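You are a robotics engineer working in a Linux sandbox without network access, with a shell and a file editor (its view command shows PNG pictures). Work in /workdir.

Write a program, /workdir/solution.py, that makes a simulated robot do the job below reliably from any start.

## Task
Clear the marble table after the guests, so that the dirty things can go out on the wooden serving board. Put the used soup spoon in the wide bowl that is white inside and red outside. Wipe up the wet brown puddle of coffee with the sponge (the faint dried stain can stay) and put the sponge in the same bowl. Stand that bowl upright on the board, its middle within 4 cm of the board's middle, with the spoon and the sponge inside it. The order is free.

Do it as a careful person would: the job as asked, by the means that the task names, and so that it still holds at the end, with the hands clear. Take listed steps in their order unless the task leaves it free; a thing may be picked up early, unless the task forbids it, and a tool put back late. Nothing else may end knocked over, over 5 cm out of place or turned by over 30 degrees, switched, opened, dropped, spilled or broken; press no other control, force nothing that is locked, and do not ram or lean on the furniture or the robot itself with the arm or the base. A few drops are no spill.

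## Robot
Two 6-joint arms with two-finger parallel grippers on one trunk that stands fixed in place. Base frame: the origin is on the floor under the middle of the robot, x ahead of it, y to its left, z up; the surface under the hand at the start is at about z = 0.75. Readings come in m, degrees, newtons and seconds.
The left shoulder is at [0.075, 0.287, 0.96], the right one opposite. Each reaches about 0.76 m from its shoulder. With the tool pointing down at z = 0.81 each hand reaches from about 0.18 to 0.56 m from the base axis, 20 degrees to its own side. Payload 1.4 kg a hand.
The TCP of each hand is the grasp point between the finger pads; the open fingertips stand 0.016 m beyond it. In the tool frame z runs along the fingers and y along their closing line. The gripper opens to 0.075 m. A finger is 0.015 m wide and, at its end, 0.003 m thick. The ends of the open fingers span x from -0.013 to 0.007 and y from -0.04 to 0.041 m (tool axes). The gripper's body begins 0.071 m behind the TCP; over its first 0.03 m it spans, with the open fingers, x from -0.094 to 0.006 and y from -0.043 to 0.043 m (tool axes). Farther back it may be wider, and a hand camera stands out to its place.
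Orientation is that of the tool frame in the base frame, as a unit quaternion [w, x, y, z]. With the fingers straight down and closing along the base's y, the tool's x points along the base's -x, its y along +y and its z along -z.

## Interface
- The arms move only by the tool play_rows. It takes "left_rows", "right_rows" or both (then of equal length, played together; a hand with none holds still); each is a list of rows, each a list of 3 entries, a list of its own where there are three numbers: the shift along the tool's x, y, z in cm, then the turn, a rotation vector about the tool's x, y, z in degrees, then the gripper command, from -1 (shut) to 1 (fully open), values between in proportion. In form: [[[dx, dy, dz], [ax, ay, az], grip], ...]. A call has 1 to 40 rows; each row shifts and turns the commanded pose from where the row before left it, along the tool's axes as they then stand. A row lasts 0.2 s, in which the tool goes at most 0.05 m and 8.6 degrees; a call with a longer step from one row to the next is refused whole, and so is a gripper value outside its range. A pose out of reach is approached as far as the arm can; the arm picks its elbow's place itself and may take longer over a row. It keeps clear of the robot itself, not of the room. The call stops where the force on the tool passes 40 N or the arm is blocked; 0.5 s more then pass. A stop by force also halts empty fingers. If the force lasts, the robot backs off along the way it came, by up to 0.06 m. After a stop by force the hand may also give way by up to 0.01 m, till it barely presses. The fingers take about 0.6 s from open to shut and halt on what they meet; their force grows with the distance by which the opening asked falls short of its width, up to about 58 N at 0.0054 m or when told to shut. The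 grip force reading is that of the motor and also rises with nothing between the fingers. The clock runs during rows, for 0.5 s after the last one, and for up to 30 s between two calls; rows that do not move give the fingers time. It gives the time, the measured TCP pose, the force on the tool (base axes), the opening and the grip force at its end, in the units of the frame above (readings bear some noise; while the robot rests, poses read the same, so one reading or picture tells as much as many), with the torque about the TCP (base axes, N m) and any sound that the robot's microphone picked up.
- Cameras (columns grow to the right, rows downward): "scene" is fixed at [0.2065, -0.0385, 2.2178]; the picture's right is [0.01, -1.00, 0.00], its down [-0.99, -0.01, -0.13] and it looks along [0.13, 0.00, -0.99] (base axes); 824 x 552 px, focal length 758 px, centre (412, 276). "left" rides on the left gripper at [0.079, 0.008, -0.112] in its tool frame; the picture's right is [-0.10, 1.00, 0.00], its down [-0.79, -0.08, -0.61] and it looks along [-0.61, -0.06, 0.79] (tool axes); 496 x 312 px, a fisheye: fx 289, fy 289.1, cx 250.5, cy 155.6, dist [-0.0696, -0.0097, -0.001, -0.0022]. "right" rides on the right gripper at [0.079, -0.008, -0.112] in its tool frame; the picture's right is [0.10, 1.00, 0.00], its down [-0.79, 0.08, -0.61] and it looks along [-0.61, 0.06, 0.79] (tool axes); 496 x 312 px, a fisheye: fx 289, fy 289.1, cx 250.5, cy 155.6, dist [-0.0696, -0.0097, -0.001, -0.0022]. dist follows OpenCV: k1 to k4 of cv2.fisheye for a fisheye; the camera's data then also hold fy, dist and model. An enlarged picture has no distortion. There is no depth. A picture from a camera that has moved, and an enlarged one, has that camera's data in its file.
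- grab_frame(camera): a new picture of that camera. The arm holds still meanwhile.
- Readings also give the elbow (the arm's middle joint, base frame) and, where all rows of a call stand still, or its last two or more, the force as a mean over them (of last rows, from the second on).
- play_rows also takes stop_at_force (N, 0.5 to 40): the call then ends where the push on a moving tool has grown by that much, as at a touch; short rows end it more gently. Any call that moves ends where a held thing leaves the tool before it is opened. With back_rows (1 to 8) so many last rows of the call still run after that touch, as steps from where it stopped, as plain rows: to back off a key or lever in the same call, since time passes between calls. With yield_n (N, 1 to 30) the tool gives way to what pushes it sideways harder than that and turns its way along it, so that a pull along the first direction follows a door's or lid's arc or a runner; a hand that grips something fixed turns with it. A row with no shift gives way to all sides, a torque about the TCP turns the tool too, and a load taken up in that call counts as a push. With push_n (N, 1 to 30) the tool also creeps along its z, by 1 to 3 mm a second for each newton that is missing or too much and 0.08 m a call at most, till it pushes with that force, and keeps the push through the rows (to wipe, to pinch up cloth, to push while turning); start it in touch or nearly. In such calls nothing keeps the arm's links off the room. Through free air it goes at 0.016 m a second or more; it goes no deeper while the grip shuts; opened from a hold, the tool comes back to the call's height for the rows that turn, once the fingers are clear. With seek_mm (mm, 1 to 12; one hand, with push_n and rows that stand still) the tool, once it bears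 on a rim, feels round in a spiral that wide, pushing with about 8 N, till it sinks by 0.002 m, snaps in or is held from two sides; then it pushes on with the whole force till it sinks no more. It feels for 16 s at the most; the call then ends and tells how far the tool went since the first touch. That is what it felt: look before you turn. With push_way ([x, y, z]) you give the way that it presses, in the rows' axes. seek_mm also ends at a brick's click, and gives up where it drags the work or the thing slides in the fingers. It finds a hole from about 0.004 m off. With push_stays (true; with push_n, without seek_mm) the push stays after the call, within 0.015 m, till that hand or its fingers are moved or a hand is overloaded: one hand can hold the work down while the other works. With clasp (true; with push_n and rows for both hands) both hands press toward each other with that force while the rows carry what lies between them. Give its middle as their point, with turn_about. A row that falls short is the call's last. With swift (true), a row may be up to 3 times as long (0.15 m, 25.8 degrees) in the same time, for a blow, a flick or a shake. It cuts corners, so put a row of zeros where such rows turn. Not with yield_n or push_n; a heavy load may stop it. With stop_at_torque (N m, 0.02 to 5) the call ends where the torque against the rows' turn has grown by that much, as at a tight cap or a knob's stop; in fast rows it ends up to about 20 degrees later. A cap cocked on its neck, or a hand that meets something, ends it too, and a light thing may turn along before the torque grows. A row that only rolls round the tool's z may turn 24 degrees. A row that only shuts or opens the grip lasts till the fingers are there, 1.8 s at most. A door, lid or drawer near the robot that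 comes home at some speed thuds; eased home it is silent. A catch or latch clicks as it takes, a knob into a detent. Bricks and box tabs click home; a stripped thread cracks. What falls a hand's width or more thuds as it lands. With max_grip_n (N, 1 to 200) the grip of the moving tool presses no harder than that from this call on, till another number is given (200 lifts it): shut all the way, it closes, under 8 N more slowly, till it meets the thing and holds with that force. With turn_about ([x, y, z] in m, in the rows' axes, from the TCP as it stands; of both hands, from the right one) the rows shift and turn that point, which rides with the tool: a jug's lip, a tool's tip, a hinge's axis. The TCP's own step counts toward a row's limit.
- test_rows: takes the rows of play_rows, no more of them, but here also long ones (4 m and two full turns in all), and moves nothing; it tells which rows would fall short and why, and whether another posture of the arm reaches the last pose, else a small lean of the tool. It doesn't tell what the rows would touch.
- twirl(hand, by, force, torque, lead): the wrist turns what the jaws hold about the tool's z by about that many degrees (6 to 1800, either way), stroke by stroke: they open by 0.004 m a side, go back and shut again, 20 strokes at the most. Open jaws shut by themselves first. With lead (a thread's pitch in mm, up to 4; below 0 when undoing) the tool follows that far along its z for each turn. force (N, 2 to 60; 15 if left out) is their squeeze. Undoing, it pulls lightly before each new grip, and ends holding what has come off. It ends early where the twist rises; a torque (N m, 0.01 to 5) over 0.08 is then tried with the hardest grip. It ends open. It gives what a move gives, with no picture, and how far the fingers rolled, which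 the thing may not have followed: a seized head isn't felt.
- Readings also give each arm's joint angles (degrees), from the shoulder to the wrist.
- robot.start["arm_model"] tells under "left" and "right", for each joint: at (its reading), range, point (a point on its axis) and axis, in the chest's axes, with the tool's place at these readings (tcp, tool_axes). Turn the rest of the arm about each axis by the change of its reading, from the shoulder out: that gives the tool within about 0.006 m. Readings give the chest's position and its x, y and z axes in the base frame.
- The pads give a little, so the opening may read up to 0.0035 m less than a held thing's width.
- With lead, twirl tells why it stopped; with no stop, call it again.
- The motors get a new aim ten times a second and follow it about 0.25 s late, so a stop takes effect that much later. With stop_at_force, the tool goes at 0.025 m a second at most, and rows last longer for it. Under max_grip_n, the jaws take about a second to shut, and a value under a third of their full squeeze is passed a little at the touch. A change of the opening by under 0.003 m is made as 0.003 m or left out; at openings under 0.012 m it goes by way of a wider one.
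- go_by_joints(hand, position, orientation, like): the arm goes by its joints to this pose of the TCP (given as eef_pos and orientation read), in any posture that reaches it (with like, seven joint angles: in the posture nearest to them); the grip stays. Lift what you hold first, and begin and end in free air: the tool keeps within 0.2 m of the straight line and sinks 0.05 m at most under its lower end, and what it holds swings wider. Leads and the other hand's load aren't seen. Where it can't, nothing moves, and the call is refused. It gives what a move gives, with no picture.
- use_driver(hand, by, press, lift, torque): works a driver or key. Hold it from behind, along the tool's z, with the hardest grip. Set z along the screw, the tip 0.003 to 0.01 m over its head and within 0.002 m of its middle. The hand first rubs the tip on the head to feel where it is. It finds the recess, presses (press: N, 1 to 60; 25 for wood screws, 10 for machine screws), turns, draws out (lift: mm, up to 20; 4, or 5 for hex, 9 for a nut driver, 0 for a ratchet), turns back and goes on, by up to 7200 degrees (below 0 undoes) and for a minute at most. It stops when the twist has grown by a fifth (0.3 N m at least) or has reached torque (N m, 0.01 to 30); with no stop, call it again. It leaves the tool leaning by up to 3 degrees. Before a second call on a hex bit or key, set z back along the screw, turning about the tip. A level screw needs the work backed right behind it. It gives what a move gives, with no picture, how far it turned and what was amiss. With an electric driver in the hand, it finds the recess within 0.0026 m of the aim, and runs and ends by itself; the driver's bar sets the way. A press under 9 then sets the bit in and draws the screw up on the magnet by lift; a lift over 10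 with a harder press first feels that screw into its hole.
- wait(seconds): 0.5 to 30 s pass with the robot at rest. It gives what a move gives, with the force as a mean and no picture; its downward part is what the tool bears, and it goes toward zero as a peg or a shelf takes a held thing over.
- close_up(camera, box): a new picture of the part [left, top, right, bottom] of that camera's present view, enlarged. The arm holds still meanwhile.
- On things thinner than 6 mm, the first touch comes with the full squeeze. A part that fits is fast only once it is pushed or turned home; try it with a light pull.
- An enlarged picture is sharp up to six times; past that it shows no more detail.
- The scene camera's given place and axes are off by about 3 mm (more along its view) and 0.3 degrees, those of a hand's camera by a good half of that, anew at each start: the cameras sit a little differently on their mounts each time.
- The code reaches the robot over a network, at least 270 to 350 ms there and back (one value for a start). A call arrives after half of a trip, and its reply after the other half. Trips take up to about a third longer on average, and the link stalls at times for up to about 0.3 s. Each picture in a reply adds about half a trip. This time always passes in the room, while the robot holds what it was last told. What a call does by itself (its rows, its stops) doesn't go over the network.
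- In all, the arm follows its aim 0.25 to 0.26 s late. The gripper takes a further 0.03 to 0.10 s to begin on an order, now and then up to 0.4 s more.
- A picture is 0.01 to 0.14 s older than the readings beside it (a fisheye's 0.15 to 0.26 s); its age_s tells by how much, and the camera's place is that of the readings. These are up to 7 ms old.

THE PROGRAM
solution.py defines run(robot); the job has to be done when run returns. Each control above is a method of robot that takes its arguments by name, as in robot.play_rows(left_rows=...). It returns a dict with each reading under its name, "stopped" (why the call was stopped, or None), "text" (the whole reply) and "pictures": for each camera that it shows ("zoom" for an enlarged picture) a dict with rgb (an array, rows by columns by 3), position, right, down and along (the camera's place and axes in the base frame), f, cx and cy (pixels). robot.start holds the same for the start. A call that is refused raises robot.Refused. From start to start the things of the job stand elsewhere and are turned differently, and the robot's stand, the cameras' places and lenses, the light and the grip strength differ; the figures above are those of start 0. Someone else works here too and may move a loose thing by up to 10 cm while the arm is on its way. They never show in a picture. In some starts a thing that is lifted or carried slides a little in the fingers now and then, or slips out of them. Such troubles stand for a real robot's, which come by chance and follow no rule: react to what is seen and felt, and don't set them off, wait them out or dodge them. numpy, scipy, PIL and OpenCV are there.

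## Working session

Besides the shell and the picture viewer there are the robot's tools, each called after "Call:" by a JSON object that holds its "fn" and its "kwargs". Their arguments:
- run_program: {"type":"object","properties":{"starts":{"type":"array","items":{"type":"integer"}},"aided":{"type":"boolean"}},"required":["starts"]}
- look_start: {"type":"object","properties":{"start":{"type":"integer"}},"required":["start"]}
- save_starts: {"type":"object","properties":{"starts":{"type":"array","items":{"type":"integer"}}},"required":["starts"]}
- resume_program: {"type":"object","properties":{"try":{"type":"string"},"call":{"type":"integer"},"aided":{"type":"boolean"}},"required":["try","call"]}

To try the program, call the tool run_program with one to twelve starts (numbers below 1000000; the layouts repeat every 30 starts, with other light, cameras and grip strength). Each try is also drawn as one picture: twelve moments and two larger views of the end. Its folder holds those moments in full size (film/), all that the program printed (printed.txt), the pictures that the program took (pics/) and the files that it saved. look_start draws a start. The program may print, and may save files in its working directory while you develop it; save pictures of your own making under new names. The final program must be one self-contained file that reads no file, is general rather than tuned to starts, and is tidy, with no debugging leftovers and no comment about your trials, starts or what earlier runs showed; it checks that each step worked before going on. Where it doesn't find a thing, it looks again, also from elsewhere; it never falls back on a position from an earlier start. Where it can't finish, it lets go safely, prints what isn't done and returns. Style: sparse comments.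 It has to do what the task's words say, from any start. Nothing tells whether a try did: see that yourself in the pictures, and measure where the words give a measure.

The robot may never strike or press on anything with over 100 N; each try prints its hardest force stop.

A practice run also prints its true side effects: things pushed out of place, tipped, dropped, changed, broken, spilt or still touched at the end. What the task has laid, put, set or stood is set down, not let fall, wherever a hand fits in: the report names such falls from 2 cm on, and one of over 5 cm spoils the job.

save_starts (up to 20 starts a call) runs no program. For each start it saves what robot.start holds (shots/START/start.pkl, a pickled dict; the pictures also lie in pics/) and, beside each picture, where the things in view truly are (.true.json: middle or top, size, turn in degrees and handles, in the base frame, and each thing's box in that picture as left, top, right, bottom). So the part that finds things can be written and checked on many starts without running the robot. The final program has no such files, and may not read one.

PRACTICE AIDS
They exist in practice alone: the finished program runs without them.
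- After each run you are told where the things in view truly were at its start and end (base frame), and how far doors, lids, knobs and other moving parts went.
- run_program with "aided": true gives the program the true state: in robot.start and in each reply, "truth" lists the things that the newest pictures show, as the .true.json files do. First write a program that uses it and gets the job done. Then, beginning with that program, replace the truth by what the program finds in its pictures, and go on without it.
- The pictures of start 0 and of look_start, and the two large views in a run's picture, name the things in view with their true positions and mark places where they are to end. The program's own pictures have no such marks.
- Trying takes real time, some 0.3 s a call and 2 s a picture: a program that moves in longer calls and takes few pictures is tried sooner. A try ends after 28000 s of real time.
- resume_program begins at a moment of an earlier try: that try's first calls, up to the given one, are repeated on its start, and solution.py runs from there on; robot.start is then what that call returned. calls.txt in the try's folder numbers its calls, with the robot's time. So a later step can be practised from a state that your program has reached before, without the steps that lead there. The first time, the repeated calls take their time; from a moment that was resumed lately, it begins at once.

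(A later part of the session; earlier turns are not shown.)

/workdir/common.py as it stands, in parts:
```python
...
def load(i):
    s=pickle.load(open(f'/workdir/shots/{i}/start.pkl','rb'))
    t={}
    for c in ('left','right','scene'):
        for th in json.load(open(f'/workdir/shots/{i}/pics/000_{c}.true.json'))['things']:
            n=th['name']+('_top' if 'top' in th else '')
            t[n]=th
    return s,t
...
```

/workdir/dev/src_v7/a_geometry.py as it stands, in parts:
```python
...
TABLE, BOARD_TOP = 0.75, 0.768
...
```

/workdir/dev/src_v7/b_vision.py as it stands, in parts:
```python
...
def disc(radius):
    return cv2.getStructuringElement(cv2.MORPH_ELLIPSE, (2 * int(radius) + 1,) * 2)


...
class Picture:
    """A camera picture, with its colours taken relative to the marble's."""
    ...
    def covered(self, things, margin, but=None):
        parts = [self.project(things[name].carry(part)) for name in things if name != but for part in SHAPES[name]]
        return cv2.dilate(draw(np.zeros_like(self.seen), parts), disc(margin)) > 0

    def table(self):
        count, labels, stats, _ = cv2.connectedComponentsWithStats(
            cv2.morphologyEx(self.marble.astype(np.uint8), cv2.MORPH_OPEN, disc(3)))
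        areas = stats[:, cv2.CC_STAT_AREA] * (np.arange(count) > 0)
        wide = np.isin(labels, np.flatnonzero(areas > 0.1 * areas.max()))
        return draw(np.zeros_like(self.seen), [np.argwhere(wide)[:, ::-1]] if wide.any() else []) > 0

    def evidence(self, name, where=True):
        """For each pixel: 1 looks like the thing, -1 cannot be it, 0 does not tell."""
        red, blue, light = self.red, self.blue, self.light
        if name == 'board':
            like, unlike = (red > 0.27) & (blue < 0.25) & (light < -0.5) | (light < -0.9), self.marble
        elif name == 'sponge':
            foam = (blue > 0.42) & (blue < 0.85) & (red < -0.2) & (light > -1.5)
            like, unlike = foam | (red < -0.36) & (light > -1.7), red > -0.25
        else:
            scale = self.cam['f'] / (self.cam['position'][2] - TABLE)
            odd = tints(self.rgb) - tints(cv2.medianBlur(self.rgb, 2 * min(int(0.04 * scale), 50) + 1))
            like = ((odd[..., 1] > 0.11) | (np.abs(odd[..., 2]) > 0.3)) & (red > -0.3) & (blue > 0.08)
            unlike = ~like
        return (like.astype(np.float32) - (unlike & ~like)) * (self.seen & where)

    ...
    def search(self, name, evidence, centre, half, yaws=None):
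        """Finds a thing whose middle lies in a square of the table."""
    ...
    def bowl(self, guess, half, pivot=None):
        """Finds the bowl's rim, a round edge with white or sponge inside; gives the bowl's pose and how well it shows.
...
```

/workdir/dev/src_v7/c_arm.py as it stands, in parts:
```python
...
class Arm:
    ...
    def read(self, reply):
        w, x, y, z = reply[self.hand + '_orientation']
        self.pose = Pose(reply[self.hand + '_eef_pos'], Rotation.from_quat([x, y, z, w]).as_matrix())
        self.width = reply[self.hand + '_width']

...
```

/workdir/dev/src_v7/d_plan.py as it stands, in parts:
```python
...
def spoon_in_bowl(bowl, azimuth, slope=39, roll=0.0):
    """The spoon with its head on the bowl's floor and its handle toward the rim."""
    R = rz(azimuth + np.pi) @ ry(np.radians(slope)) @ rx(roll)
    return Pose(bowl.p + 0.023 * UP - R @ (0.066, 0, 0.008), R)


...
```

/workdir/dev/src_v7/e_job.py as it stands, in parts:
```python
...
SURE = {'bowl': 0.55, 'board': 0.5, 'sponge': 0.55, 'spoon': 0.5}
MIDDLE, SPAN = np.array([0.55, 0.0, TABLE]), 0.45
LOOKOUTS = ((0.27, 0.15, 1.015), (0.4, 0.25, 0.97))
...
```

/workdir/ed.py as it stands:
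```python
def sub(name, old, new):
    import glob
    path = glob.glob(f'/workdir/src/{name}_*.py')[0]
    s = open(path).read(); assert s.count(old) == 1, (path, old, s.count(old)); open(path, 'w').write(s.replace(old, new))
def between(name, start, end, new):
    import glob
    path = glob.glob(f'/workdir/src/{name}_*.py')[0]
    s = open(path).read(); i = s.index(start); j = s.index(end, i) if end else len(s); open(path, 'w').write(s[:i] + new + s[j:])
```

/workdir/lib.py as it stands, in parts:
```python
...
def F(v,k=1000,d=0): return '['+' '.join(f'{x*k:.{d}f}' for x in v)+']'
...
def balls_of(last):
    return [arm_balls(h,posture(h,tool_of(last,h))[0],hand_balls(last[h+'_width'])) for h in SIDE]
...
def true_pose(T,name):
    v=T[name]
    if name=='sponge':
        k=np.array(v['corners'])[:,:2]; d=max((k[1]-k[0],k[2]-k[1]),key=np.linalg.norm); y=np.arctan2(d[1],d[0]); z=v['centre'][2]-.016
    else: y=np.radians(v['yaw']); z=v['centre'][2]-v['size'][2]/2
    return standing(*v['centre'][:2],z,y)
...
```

```bash
cd /workdir && python3 - <<'E'
from ed import *
between('b', "        if name == 'board':\n            like, unlike", "        elif name == 'sponge':", """        wood = (red > 0.27) & (blue < 0.25) & (light < -0.5)
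        if name == 'board':
            like, unlike = wood | (light < -0.9), self.marble
""")
sub('b', """            unlike = ~like
""", """            board = cv2.morphologyEx(wood.astype(np.uint8), cv2.MORPH_OPEN, disc(0.005 * scale))
            bark = (cv2.dilate(board, disc(0.016 * scale)) > 0) & (light < -0.3)
            like, unlike = like & ~bark, ~(like & bark)
""")
sub('e', "np.array([0.55, 0.0, TABLE]), 0.45", "np.array([0.45, 0.0, TABLE]), 0.45")
E
cat > t51.py <<'E'
from lib import *
exec(open('/workdir/src/e_job.py').read())
out=[]
for run in sorted(glob.glob('runs/05[679]_*')+glob.glob('runs/060_*')):
    f=[f for f in pickle.load(open(run+'/frames.pkl','rb')) if f['who'][0]=='survey' and f['cam']['f']<1500 and f['cam'].get('model')!='fisheye'][-1]; T=f['truth']
    if 'spoon' in T and T['spoon']['centre'][2]<.79: continue
    P=Picture(f['cam'],balls_of(f['last'])); th={'bowl':P.bowl(true_pose(T,'bowl').p,.03)[0]}
    if 'spoon' in T: th['spoon']=spoon_in_bowl(th['bowl'],np.arctan2(*(np.array(T['spoon']['centre'])-T['bowl']['centre'])[1::-1]))
    pose,sure=P.search('spoon',P.evidence('spoon',P.table()&~P.covered(th,3)),MIDDLE,SPAN); out.append((round(float(sure),2),run[-3:],F(pose.p[:2])))
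print(sorted(out)[::-1][:12],len(out))
E
(python3 t50.py s > /tmp/a.txt 2>&1; python3 t51.py >> /tmp/a.txt 2>&1) & python3 t50.py h > /tmp/b.txt 2>&1; wait; cat /tmp/a.txt /tmp/b.txt
```

```text
060_211:67 [516 -136 750] err [-3 1] 0 0.48 tilt 178
060_211:91 [517 -135 750] err [-3 0] 0 0.45 tilt 178
060_211:137 [411 -147 750] err [-8 1] -1 0.41 tilt 178
060_211:174 [411 -147 750] err [-8 1] -1 0.42 tilt 178
060_211:335 [411 -147 750] err [-8 1] -1 0.36 tilt 178
060_211:357 [411 -145 750] err [-8 -1] 0 0.4 tilt 178
060_211:384 [407 -146 750] err [-3 -0] -1 0.42 tilt 178
060_219:46 [456 -62 750] err [-1 0] 4 0.49 tilt 178
060_219:112 [419 -42 750] err [-0 -0] -2 0.46 tilt 178
[[0.08 0.08 0.03 0.7 ]
 [1.24 1.06 0.94 0.86]
 [2.99 2.32 1.91 0.94]]
[(0.65, '219', '[866 395]'), (0.46, '162', '[816 -44]'), (0.46, '157', '[483 -358]'), (0.35, '194', '[607 423]'), (0.35, '165', '[558 -275]'), (0.32, '156', '[679 -126]'), (0.31, '216', '[637 -242]'), (0.3, '192', '[733 -54]'), (0.24, '190', '[412 -294]'), (0.24, '150', '[257 392]'), (0.22, '154', '[241 395]'), (0.19, '188', '[890 388]')] 43
057_181:34 diff [-0 -0] shift [25 66] sure -0.29->-0.29 False
059_193:35 diff [13 -0] shift [11 -2] sure 0.60->0.71 True
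060_210:32 diff [0 -0] shift [6 86] sure 0.59->0.59 True
060_210:41 diff [-0 0] shift [-3 6] sure 0.84->0.84 True
060_210:43 diff [0 0] shift [-2 1] sure 0.73->0.73 True
060_210:97 diff [42 -56] shift [67 -2] sure 0.68->0.75 True
060_210:99 diff [-9 -1] shift [60 -8] sure 0.84->0.79 True
060_210:111 diff [122 -74] shift [70 -1] sure 0.17->0.75 True
060_210:113 diff [-41 -27] shift [30 4] sure 0.07->-0.22 False
060_210:122 diff [115 -72] shift [63 -1] sure 0.16->0.71 True
060_210:124 diff [-41 -25] shift [31 6] sure 0.05->-0.25 False
060_210:133 diff [122 -75] shift [70 -3] sure 0.13->0.75 True
060_210:135 diff [16 -8] shift [38 6] sure -0.15->-0.27 False
060_210:144 diff [48 -59] shift [71 -4] sure 0.68->0.79 True
060_210:146 diff [3 1] shift [66 -7] sure 0.85->0.85 True
060_210:148 diff [-13 -10] shift [26 -11] sure 0.32->-0.06 False
060_211:54 diff [0 -1] shift [-11 2] sure 0.80->0.80 True
060_211:56 diff [-0 0] shift [-1 -0] sure 0.84->0.84 True
060_211:99 diff [0 0] shift [-17 19] sure 0.42->0.42 True
060_211:101 diff [-4 10] shift [1 12] sure 0.59->0.26 True
060_211:117 diff [-0 -0] shift [-15 21] sure 0.49->0.49 True
060_211:119 diff [1 0] shift [2 1] sure 0.56->0.56 True
060_211:145 diff [0 0] shift [23 50] sure -0.01->-0.01 False
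060_211:202 diff [23 -58] shift [43 14] sure 0.85->0.68 True
060_211:204 diff [0 0] shift [25 -19] sure 0.34->0.34 True
060_211:206 diff [-0 -0] shift [28 -5] sure 0.36->0.36 True
060_211:274 diff [32 -50] shift [34 11] sure 0.74->0.78 True
060_211:276 diff [-0 -0] shift [22 -33] sure 0.58->0.57 True
060_211:278 diff [0 -0] shift [28 -3] sure 0.56->0.56 True
060_211:293 diff [30 -51] shift [31 11] sure 0.73->0.75 True
060_211:295 diff [0 0] shift [24 -33] sure 0.54->0.53 True
060_211:297 diff [1 -1] shift [28 -3] sure 0.48->0.48 True
sure pct [-0.29 -0.01  0.56  0.73]
```

View /workdir/view/z.png

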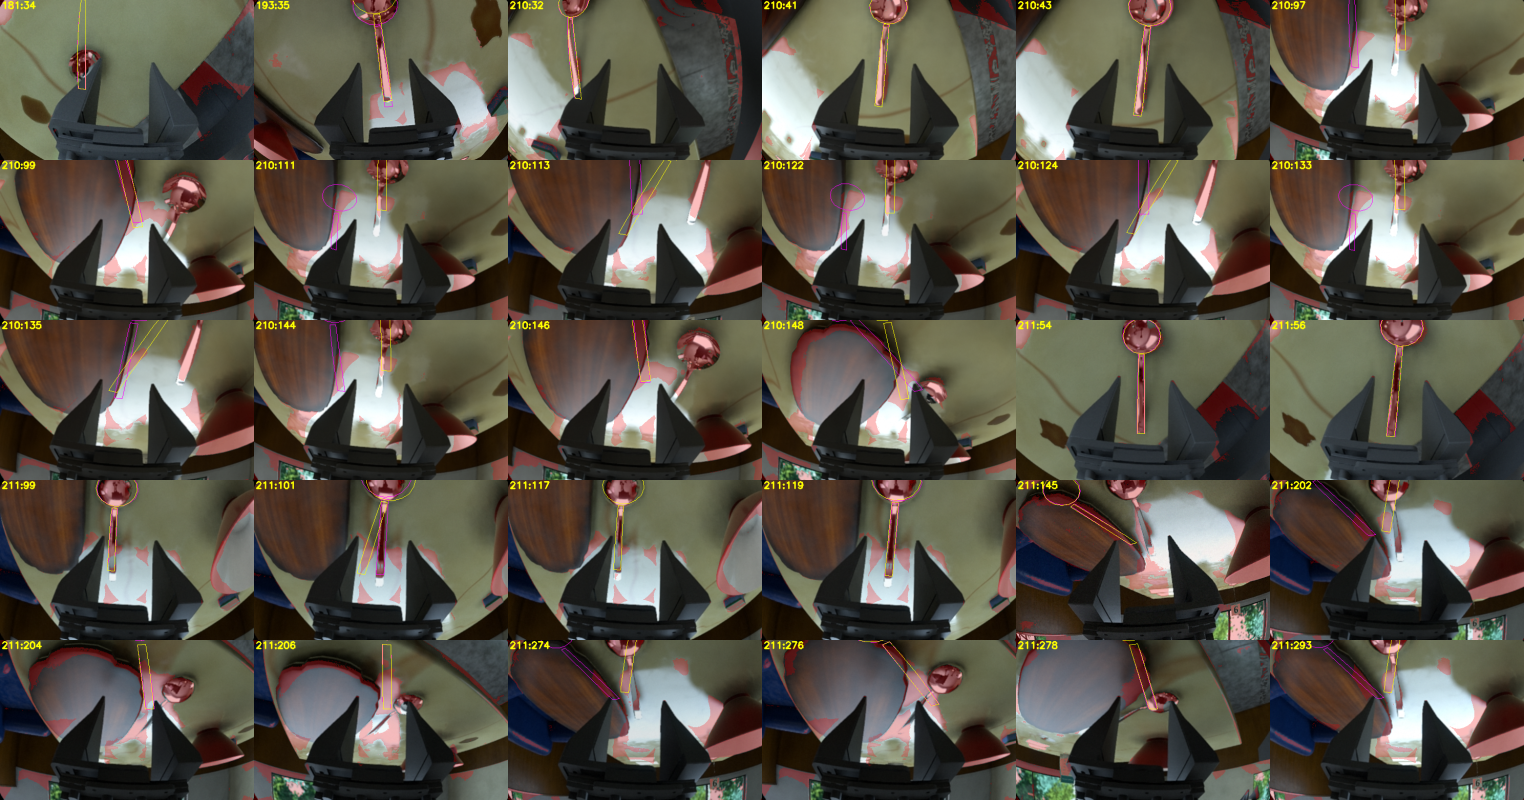

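```bash
cd /workdir && wc -l src/*.py && cat src/a_geometry.py src/b_vision.py
```

```text
  174 src/a_geometry.py
  173 src/b_vision.py
  152 src/c_arm.py
  132 src/d_plan.py
  466 src/e_job.py
   81 src/z_spy.py
 1178 total
"""Clears the table: spoon and sponge into the bowl, puddle wiped up, bowl onto the board."""
import re
from itertools import product

import cv2
import numpy as np
from scipy.ndimage import median_filter, uniform_filter1d
from scipy.spatial import cKDTree
from scipy.spatial.transform import Rotation

TABLE, BOARD_TOP = 0.75, 0.768
RIM_RADIUS, RIM_HEIGHT = 0.095, 0.085
UP = np.array([0.0, 0.0, 1.0])
DOWN = np.diag([-1.0, 1.0, -1.0])
SIDE = {'left': 1, 'right': -1}
UPPER, FORE, FORE_BEND = 0.264, np.hypot(0.245, 0.06), np.arctan2(0.06, 0.245)
WRIST, HAND = 0.074, np.array([0.044, 0.0, 0.1663])
Q_MIN = np.radians([-148, -88, 2, -88, -88, -118])
Q_MAX = np.radians([173, 118, 175, 83, 88, 118])
STIFFNESS = np.array([80.0, 80.0, 80.0, 10.0, 10.0, 10.0])
FRICTION = np.radians([0.2, 0.62, 0.42, 0.28, 0.4, 0.26])
OPEN = 0.075


class Setback(Exception):
    """A step did not go as planned; the table has to be looked at anew."""


# ---------------------------------------------------------------- geometry

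def rx(a):
    c, s = np.cos(a), np.sin(a)
    return np.array([[1.0, 0, 0], [0, c, -s], [0, s, c]])


def ry(a):
    c, s = np.cos(a), np.sin(a)
    return np.array([[c, 0, s], [0, 1.0, 0], [-s, 0, c]])


def rz(a):
    c, s = np.cos(a), np.sin(a)
    return np.array([[c, -s, 0], [s, c, 0], [0, 0, 1.0]])


def heading(a):
    return np.array([np.cos(a), np.sin(a), 0.0])


def wrap(a):
    return (a + np.pi) % (2 * np.pi) - np.pi


def apart(a, b):
    return np.hypot(a[0] - b[0], a[1] - b[1])


def around(n):
    return np.arange(n) * 2 * np.pi / n


def best_of(candidates):
    return max(candidates, key=lambda candidate: candidate[0], default=(-9.0,) + (None,) * 3)


class Pose:
    def __init__(self, p, R):
        self.p, self.R = np.array(p, float), R

    def __matmul__(self, other):
        return Pose(self.p + self.R @ other.p, self.R @ other.R)

    def __add__(self, shift):
        return Pose(self.p + shift, self.R)

    def inverse(self):
        return Pose(-self.R.T @ self.p, self.R.T)

    def carry(self, points):
        return self.p + points @ self.R.T

    def back(self, distance):
        return self + -distance * self.R[:, 2]

    def steps_to(self, other, step):
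        spin = Rotation.from_matrix(self.R.T @ other.R).as_rotvec()
        n = int(max(np.linalg.norm(other.p - self.p) / step, np.linalg.norm(spin) / min(0.14, 5 * step))) + 1
        return [Pose(self.p + (other.p - self.p) * t, self.R @ Rotation.from_rotvec(spin * t).as_matrix())
                for t in np.arange(1, n + 1) / n]

    @property
    def yaw(self):
        return np.arctan2(self.R[1, 0], self.R[0, 0])


def foot(hand):
    return np.array([0.06, 0.3 * SIDE[hand], 0.96])


def links(hand, q):
    """The elbow, the two joints of the wrist and the tool's pose."""
    fore = q[1] + q[2] - np.pi / 2
    pitch = fore + q[3]
    chain = [[0.02, 0, 0] + UPPER * ry(q[1])[:, 2], FORE * ry(fore - FORE_BEND)[:, 0], WRIST * ry(pitch)[:, 0]]
    joints = foot(hand) + np.cumsum(chain, 0) @ rz(q[0]).T
    R = rz(q[0]) @ ry(pitch - np.pi / 2) @ rx(q[4]) @ rz(q[5]) @ DOWN
    return joints, Pose(joints[2] + R @ HAND, R)


def posture(hand, pose):
    """The joint angles for a pose, and how far (m) it lies inside the arm's range."""
    w = pose.p - pose.R @ HAND - foot(hand)
    swing = np.arctan2(w[1], w[0])
    M = rz(-swing) @ pose.R @ DOWN
    pitch = np.arctan2(M[0, 2], M[2, 2]) + np.pi / 2
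    r, z = np.hypot(w[0], w[1]) - 0.02 - WRIST * np.cos(pitch), w[2] + WRIST * np.sin(pitch)
    d = np.hypot(r, z)
    inner, rise, tilt = np.clip([(UPPER ** 2 + FORE ** 2 - d * d) / (2 * UPPER * FORE),
                                 (UPPER ** 2 + d * d - FORE ** 2) / (2 * UPPER * d), -M[1, 2]], -1, 1)
    shoulder, elbow = np.arctan2(r, z) - np.arccos(rise), np.pi - np.arccos(inner) + FORE_BEND
    q = np.array([swing, shoulder, elbow, wrap(pitch - shoulder - elbow + np.pi / 2),
                  np.arcsin(tilt), np.arctan2(M[1, 0], M[1, 1])])
    return q, min(UPPER + FORE - d, 0.2 * np.minimum(q - Q_MIN, Q_MAX - q).min())


def hand_balls(width):
    """The gripper as balls (x, y, z, radius) in the tool frame."""
    rods = [((-0.044, 0, -0.1, 0.032), (-0.044, 0, -0.175, 0.042), 4),
            ((0.0, 0, -0.12, 0.012), (0.088, 0, -0.118, 0.02), 5)]
    rods += [((-0.078, y, -0.074, 0.018), (-0.008, y, -0.074, 0.018), 4) for y in (-0.029, 0, 0.029)]
    rods += [((0.001, s * (width / 2 + 0.001), 0.012, 0.004), (x, s * (width / 2 + 0.014), -0.048, 0.014), 8)
             for s in (-1, 1) for x in (-0.005, -0.032, -0.06)]
    return np.vstack([np.linspace(*rod) for rod in rods])


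def arm_balls(hand, q, in_hand):
    joints, tool = links(hand, q)
    arm = np.vstack([np.linspace(joints[0], joints[1], 8), joints[1:].mean(0)])
    return np.vstack([tool.carry(in_hand[:, :3]), arm]), np.r_[in_hand[:, 3], np.full(len(arm), 0.042)]


def loop(a, b, z, power=2.0, x=0.0, n=40):
    c, s = np.cos(around(n)), np.sin(around(n))
    r = (np.abs(c / a) ** power + np.abs(s / b) ** power) ** (-1 / power)
    return np.column_stack([x + r * c, r * s, np.full(n, z)])


def bowl_radius(height):
    return np.interp(height, [0, 0.008, 0.02, 0.04, 0.06, RIM_HEIGHT], [0.031, 0.032, 0.046, 0.064, 0.079, RIM_RADIUS])


# Each thing is a list of convex parts, given by points round the middle of its underside.
SHAPES = {
    'bowl': [np.vstack([loop(bowl_radius(h), bowl_radius(h), h) for h in np.linspace(0, RIM_HEIGHT, 9)])],
    'board': [np.vstack([loop(0.16 * k, 0.077 * k, 0.014, 2.8, n=64) for k in (1, 0.8, 0.6, 0.4, 0.2)])],
    'sponge': [np.vstack([loop(0.045 * k, 0.031 * k, z, 8, n=32) for k, z in ((1, 0.002), (1, 0.031), (0.5, 0.032))])],
    'sponge on edge': [np.vstack([loop(0.045, 0.016, z, 8, n=32) for z in (0.002, 0.062)])],
    'spoon': [loop(0.0225, 0.0225, 0.01, x=0.066, n=16),
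              np.vstack([np.linspace((-0.087, 0.006 * s, 0.003), (0.044, 0.003 * s, 0.016), 12) for s in (-1, 1)])],
}


def standing(x, y, z, yaw=0.0):
    return Pose((x, y, z), rz(yaw))


def points_of(name, pose):
    return pose.carry(np.vstack(SHAPES[name]))


def holding(name, grasp, width, radius=0.003):
    """The gripper's balls together with those of a thing in it."""
    thing = points_of(name, grasp.inverse())
    return np.vstack([hand_balls(width), np.column_stack([thing, np.full(len(thing), radius)])])


# ---------------------------------------------------------------- vision

def tints(rgb):
    f = np.log(rgb.astype(np.float32) + 4)
    return np.stack([f[..., 0] - f[..., 1], f[..., 2] - f[..., 1], f[..., 1]], -1)


def disc(radius):
    return cv2.getStructuringElement(cv2.MORPH_ELLIPSE, (2 * int(radius) + 1,) * 2)


def draw(canvas, parts):
    for part in parts:
        cv2.fillConvexPoly(canvas, cv2.convexHull(np.round(part * 16).astype(np.int32)), 1, shift=4)
    return canvas


class Picture:
    """A camera picture, with its colours taken relative to the marble's."""

    def __init__(self, cam, arms=()):
        self.cam = cam
        self.rgb = cv2.GaussianBlur(cam['rgb'], (0, 0), 0.6)
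        tint = tints(self.rgb)
        olive = (tint[..., 1] < -0.15) & (np.abs(tint[..., 0]) < 0.22) & (tint[..., 2] > np.log(45))
        marble = np.median(tint[olive], 0) if olive.mean() > 0.03 else (0.0, -0.29, 4.8)
        self.red, self.blue, self.light = np.moveaxis(tint - marble, -1, 0)
        self.marble = (np.abs(self.red) < 0.24) & (np.abs(self.blue + 0.05) < 0.18) & (self.light > -0.9)
        self.seen = np.ones(olive.shape, np.uint8)
        for centres, radii in arms:
            ahead = (centres - cam['position']) @ cam['along'] > 0.04
            sizes = radii * cam['f'] / np.linalg.norm(centres - cam['position'], axis=1)
            for at, size in zip(self.project(centres[ahead]), sizes[ahead]):
                cv2.circle(self.seen, (int(at[0]), int(at[1])), int(1.1 * size + 6), 0, -1)

    def project(self, points):
        cam = self.cam
        d = points - cam['position']
        x, y, z = d @ cam['right'], d @ cam['down'], d @ cam['along']
        if cam.get('model') != 'fisheye':
            return np.stack([cam['cx'] + cam['f'] * x / z, cam['cy'] + cam['f'] * y / z], -1)
        r = np.hypot(x, y) + 1e-9
        t = np.minimum(np.arctan2(r, z), 1.3)
        t = t * np.polyval([*cam['dist'][::-1], 1], t * t)
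        return np.stack([cam['cx'] + cam['f'] * t * x / r, cam['cy'] + cam['fy'] * t * y / r], -1)

    def from_above(self, image, centre, half, cell, tilt=np.eye(3)):
        """An image laid onto a level (or tilted) plane: its cells' values and places."""
        t = np.arange(-half, half + cell / 2, cell)
        places = centre + t[None, :, None] * tilt[:, 0] + t[:, None, None] * tilt[:, 1]
        at = self.project(places).astype(np.float32)
        return cv2.remap(image.astype(np.float32), at[..., 0], at[..., 1], cv2.INTER_LINEAR), places

    def covered(self, things, margin, but=None):
        parts = [self.project(things[name].carry(part)) for name in things if name != but for part in SHAPES[name]]
        return cv2.dilate(draw(np.zeros_like(self.seen), parts), disc(margin)) > 0

    def table(self):
        count, labels, stats, _ = cv2.connectedComponentsWithStats(
            cv2.morphologyEx(self.marble.astype(np.uint8), cv2.MORPH_OPEN, disc(3)))
        areas = stats[:, cv2.CC_STAT_AREA] * (np.arange(count) > 0)
        wide = np.isin(labels, np.flatnonzero(areas > 0.1 * areas.max()))
        return draw(np.zeros_like(self.seen), [np.argwhere(wide)[:, ::-1]] if wide.any() else []) > 0

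    def evidence(self, name, where=True):
        """For each pixel: 1 looks like the thing, -1 cannot be it, 0 does not tell."""
        red, blue, light = self.red, self.blue, self.light
        wood = (red > 0.27) & (blue < 0.25) & (light < -0.5)
        if name == 'board':
            like, unlike = wood | (light < -0.9), self.marble
        elif name == 'sponge':
            foam = (blue > 0.42) & (blue < 0.85) & (red < -0.2) & (light > -1.5)
            like, unlike = foam | (red < -0.36) & (light > -1.7), red > -0.25
        else:
            scale = self.cam['f'] / (self.cam['position'][2] - TABLE)
            odd = tints(self.rgb) - tints(cv2.medianBlur(self.rgb, 2 * min(int(0.04 * scale), 50) + 1))
            like = ((odd[..., 1] > 0.11) | (np.abs(odd[..., 2]) > 0.3)) & (red > -0.3) & (blue > 0.08)
            board = cv2.morphologyEx(wood.astype(np.uint8), cv2.MORPH_OPEN, disc(0.005 * scale))
            bark = (cv2.dilate(board, disc(0.016 * scale)) > 0) & (light < -0.3)
            like, unlike = like & ~bark, ~(like & bark)
        return (like.astype(np.float32) - (unlike & ~like)) * (self.seen & where)

    def votes(self, name, pose, evidence):
        parts = [self.project(pose.carry(part)) for part in SHAPES[name]]
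        low = np.maximum(np.vstack(parts).min(0).astype(int), 0)
        high = np.maximum(np.vstack(parts).max(0).astype(int) + 2, low)
        window = evidence[low[1]:high[1], low[0]:high[0]]
        if not window.size:
            return np.zeros(1)
        return window[draw(np.zeros(window.shape, np.uint8), [part - low for part in parts]) > 0]

    def fit(self, name, guess, evidence, step=0.008):
        """Slides and turns the thing's outline onto the evidence; gives its pose and how well it agrees."""
        moves = np.array(list(product((0, -1, 1), (0, -1, 1), (0, -12, 12))))
        pose = guess
        while step > 0.0004:
            near = [Pose(pose.p + (x, y, 0), rz(turn) @ pose.R) for x, y, turn in step * moves]
            k = np.argmax([self.votes(name, each, evidence).sum() for each in near])
            pose, step = near[k], step if k else step / 2
        votes = self.votes(name, pose, evidence)
        return pose, votes.sum() / max(np.abs(votes).sum(), 0.25 * len(votes), 1)

    def search(self, name, evidence, centre, half, yaws=None):
        """Finds a thing whose middle lies in a square of the table."""
        cell, n = {'spoon': (0.003, 36), 'board': (0.006, 33)}.get(name, (0.004, 20))
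        plan, places = self.from_above(evidence, centre + SHAPES[name][0][:, 2].mean() * UP, half + n * cell, cell)
        found = []
        for yaw in yaws if yaws is not None else around(60) if name == 'spoon' else around(24) / 2:
            parts = [(part @ rz(yaw).T)[:, :2] / cell + n for part in SHAPES[name]]
            shape = draw(np.zeros((2 * n + 1,) * 2, np.float32), parts)
            fringe = cv2.dilate(shape, disc(5)) - cv2.dilate(shape, disc(2))
            score = (cv2.matchTemplate(plan, shape / shape.sum(), cv2.TM_CCORR)
                     - cv2.matchTemplate(np.maximum(plan, 0), fringe / fringe.sum(), cv2.TM_CCORR))
            found.append((score.max(), *places[n:-n, n:-n].reshape(-1, 3)[score.argmax(), :2], yaw))
        _, x, y, yaw = max(found)
        return self.fit(name, standing(x, y, centre[2], yaw), evidence, 0.004)

    def bowl(self, guess, half, pivot=None):
        """Finds the bowl's rim, a round edge with white or sponge inside; gives the bowl's pose and how well it shows.

        With a pivot, the camera may be off in height and tilted about that point."""
        pale = np.clip((self.blue - 0.17) / 0.07, 0, 1) * (self.red < 0.2) * (self.blue < 0.85)
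        inner = np.where(self.evidence('sponge') > 0, 1, pale) * np.where(self.light > -0.35, 1, 0.6)
        inner = np.where(inner > 0, inner, -1 - np.clip(6 * (self.red - 0.2), 0, 2)) * self.seen
        colours = np.dstack([2 * self.red, 2 * self.blue, self.light, self.seen, inner])
        cell, rim = 0.002, guess + RIM_HEIGHT * UP
        pivot, doubt = (rim, 0) if pivot is None else (pivot, 30)
        y, x = np.mgrid[-55:56, -55:56] * cell
        off, angle = np.hypot(x, y) - (RIM_RADIUS - 0.0015), np.arctan2(y, x)
        step = -np.sign(off) * np.clip(1 - np.abs(off) / 0.012, 0, 1)
        step = np.where(step > 0, step / step[step > 0].sum(), -step / step[step < 0].sum()) / 2
        line = np.clip(1 - np.abs(off - 0.001) / 0.004, 0, 1)
        ring = np.dstack([step, *(0.8 * line / line.sum() * f(2 * angle) for f in (np.cos, np.sin))]).astype(np.float32)

        def match(error):
            tilt = rx(0.1 * error[0]) @ ry(0.1 * error[1])
            centre = pivot + tilt @ (rim - pivot) + 0.018 * error[2] * UP
            plan, places = self.from_above(colours, centre, half + 0.11, cell, tilt)
            gy, gx = np.gradient(plan[..., :3], axis=(0, 1))
            weight = (cv2.erode(plan[..., 3], disc(2)) > 0.99) / ((gx ** 2 + gy ** 2).sum(-1) + 0.03 ** 2)
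            layers = np.dstack([plan[..., 4], weight * (gx ** 2 - gy ** 2).sum(-1), weight * (2 * gx * gy).sum(-1)])
            places = places[55:-55, 55:-55].reshape(-1, 3)
            score = cv2.matchTemplate(layers, ring, cv2.TM_CCORR).ravel() - doubt * ((places - centre) ** 2).sum(1)
            pose = Pose(places[score.argmax()], tilt).back(RIM_HEIGHT)
            return score.max() - 0.015 * error @ error, error, pose

        found = [match(np.array(error)) for error in product(np.linspace(-1, 1, 5) if doubt else [0], repeat=3)]
        moves = np.vstack([list(product((-1, 1), repeat=3)), np.eye(3), -np.eye(3)])
        for span in (0.3, 0.15, 0.08) if doubt else ():
            found = sorted(found, key=lambda each: -each[0])[:6]
            found += [match(error + span * move) for _, error, _ in found for move in moves]
        sure, _, pose = best_of(found)
        return pose, sure

    def handle(self, bowl):
        """The direction in which a narrow thing crosses the bowl's white wall, and its contrast."""
        rings = [loop(bowl_radius(h), bowl_radius(h), h, n=180) for h in np.linspace(0.045, 0.074, 10)]
        at = self.project(bowl.p + np.array(rings)).astype(np.float32)
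        sponge = cv2.dilate((self.evidence('sponge') > 0).astype(np.uint8), disc(8))
        light, hidden = (cv2.remap(image, at[..., 0], at[..., 1], cv2.INTER_LINEAR) for image in (self.light, sponge))
        odd = np.abs(light - median_filter(light, (1, 21), mode='wrap')) * (hidden == 0)
        contrast = np.percentile(uniform_filter1d(odd, 5, mode='wrap'), 65, axis=0)
        return around(180)[contrast.argmax()], contrast.max()

    def coffee(self, centre, half, where):
        """The patches of coffee in a square of the table, largest first: their areas and points."""
        cell = half / 150
        plan, places = self.from_above((self.red > 0.22) & (self.blue < -0.2) & where, centre, half, cell)
        count, labels = cv2.connectedComponents((plan > 0.5).astype(np.uint8))
        patches = sorted((places[labels == k] for k in range(1, count)), key=len, reverse=True)
        return [(len(patch) * cell ** 2, patch) for patch in patches]
```

```bash
cd /workdir && cat src/c_arm.py
```

```text
# ---------------------------------------------------------------- arms

class Obstacles:
    def __init__(self, things, without=()):
        self.tree = cKDTree(np.vstack([points_of(name, pose) for name, pose in things.items() if name not in without]
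                                      + [np.zeros((1, 3))]))

    def gap(self, centres, radii):
        trunk = np.linalg.norm(np.maximum(np.abs(centres) - (0.18, 0.37, 0.89), 0), axis=1)
        table = np.where(radii > 0.012, centres[:, 2] - TABLE, 1.0)
        return (np.min([self.tree.query(centres, distance_upper_bound=0.1)[0], trunk, table], 0) - radii).min()

    def ease(self, hand, pose, balls):
        """1 where the arm takes the pose with room to spare, 0 or less where it cannot."""
        q, margin = posture(hand, pose)
        if margin < 0:
            return margin - 2
        return min(margin / 0.04, self.gap(*arm_balls(hand, q, balls)) / 0.02, 1.0)


class Arm:
    """Moves one arm along goal poses, allowing for the give and the friction of its joints."""

    def __init__(self, robot, hand):
        self.robot, self.hand = robot, hand
        self.home = Pose((0.2, 0.45 * SIDE[hand], 1.0), rz(0.8 * SIDE[hand]) @ DOWN)
        self.opening, self.held, self.grasp, self.source = OPEN, None, None, None
        self.read(robot.start)
        self.restart()

    def read(self, reply):
        w, x, y, z = reply[self.hand + '_orientation']
        self.pose = Pose(reply[self.hand + '_eef_pos'], Rotation.from_quat([x, y, z, w]).as_matrix())
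        self.width = reply[self.hand + '_width']

    def restart(self):
        self.goal = self.sent = self.pose
        self.q, self.sense = posture(self.hand, self.pose)[0], np.zeros(6)
        self.trim, self.load = np.zeros(6), 0.0

    def balls(self):
        balls = holding(self.held, self.grasp, self.width, 0.008) if self.held else hand_balls(self.width)
        return arm_balls(self.hand, posture(self.hand, self.pose)[0], balls)

    def command(self, goal, load):
        q = posture(self.hand, goal)[0]
        self.q, self.sense = q, np.clip(self.sense + (q - self.q) / 0.002, -1, 1)
        if load:
            at = self.grasp.inverse().p if self.held else 0.016 * UP
            heights = [links(self.hand, q + dq)[1].carry(at)[2] for dq in np.vstack([np.eye(6) * 1e-3, np.zeros(6)])]
            q = q + load * (np.array(heights[:6]) - heights[6]) / 1e-3 / STIFFNESS
        return links(self.hand, np.clip(q + self.sense * FRICTION + self.trim, Q_MIN + 0.01, Q_MAX - 0.01))[1]

    def follow(self, goals, load=None, **options):
        load = self.load if load is None else load
        rows, poses = [], []
        for goal, part in zip(goals, np.linspace(self.load, load, len(goals) + 1)[1:]):
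            for pose in self.sent.steps_to(self.command(goal, part), 0.048):
                step, self.sent = self.sent.inverse() @ pose, pose
                rows.append([(100 * step.p).tolist(), Rotation.from_matrix(step.R).as_rotvec(degrees=True).tolist(),
                             2 * self.opening / OPEN - 1])
                poses.append(pose)
        self.goal, self.load = goals[-1], load
        for first in range(0, len(rows), 40):
            self.play(rows[first:first + 40], poses[first:first + 40], options)

    def play(self, rows, poses, options):
        reply = self.robot.play_rows(**{self.hand + '_rows': rows}, **options)
        self.read(reply)
        if reply['stopped']:
            self.restart()
            raise Setback(f"the {self.hand} arm was stopped: {reply['stopped']}")
        # A row that is well out of reach ends the call, but stays the commanded pose.
        short = re.search(r'out of reach.*row (\d+)', reply['text'])
        cut = poses[:int(short[1])][-1] if short else poses[-1]
        if np.linalg.norm(cut.p - self.pose.p) < np.linalg.norm(poses[-1].p - self.pose.p) - 0.01:
            self.restart()
            self.sent = cut
            raise Setback(f'the {self.hand} arm fell short')

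    def line(self, goal, step=0.015):
        self.follow(self.goal.steps_to(goal, step))

    def bear(self, load):
        """Takes up a weight (N) without moving; below zero, presses down."""
        self.follow([self.goal] * 5, load)

    def take_up_lag(self):
        """Adds the joints' present lag to the commands that follow; only for free air."""
        lag = posture(self.hand, self.goal)[0] - posture(self.hand, self.pose)[0]
        self.trim = np.clip(self.trim + lag, -0.12, 0.12)

    def touch_down(self, goal, above, below):
        """Feels downward for what should lie at the goal; gives the pose of first touch."""
        lag = free = 0.0
        for height in np.arange(above, -below, -0.006):
            self.line(goal + height * UP, 0.006)
            before, lag = lag, self.pose.p[2] - self.goal.p[2]
            if lag < before + 0.001:
                free = max(lag, 0.0)
            elif height < above and lag > free + 0.0055 + 0.2 * max(height, 0):
                break
        return self.goal + (self.pose.p[2] - self.goal.p[2]) * UP

    def ease_off(self, touch, height):
        """Rises from a touch by a little, and sinks again by what the joints overshoot."""
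        self.line(touch + height * UP)
        excess = self.pose.p[2] - self.goal.p[2]
        if height > 0 and excess > 0.004:
            self.line(self.goal + -excess * UP)

    def jaws(self, opening, **options):
        self.opening = opening
        self.follow([self.goal], **options)

    def travel(self, goal, things, step=0.04):
        """Goes by the joints, raising the shoulder on the way as far as the things demand."""
        obstacles = Obstacles(things, [self.held])
        balls = holding(self.held, self.grasp, self.width) if self.held else hand_balls(max(self.width, self.opening))
        qa, qb = posture(self.hand, self.goal)[0], posture(self.hand, goal)[0]
        t = np.linspace(0, 1, 25)[:, None]
        best = -np.inf
        for rise in np.arange(0, 0.75, 0.07):
            way = qa + (qb - qa) * (t * t * (3 - 2 * t)) - rise * np.sin(np.pi * t) * np.eye(6)[1]
            gaps = np.array([obstacles.gap(*arm_balls(self.hand, q, balls)) for q in way])
            spare = (gaps - np.minimum(0.03, np.minimum(gaps[0] + 0.1 * t, gaps[-1] + 0.1 * (1 - t))[:, 0])).min()
            if spare > best:
                best, path = spare, way
            if spare > -0.003:
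                break
        if best < -0.025:
            raise Setback(f'no free way for the {self.hand} arm')
        poses = [links(self.hand, q)[1] for q in path]
        lengths = np.maximum(np.linalg.norm(np.diff([pose.p for pose in poses], axis=0), axis=1),
                             np.abs(np.diff(path, axis=0)).max(1) / 3)
        along = np.r_[0, np.cumsum(lengths)]
        marks = np.linspace(0, along[-1], int(along[-1] / step) + 2)[1:]
        self.trim = np.zeros(6)
        self.follow([links(self.hand, q)[1] for q in np.transpose([np.interp(marks, along, q) for q in path.T])])

    def check_drift(self):
        """A stop under load leaves the commanded pose unknown; empty and in free air, the hand shows it."""
        drift = self.sent.inverse() @ self.pose
        if np.linalg.norm(drift.p) > 0.018 or Rotation.from_matrix(drift.R).magnitude() > 0.045:
            self.restart()

    def park(self, things):
        if np.linalg.norm(self.pose.p - self.home.p) > 0.03:
            self.travel(self.home, things)
            self.check_drift()
```

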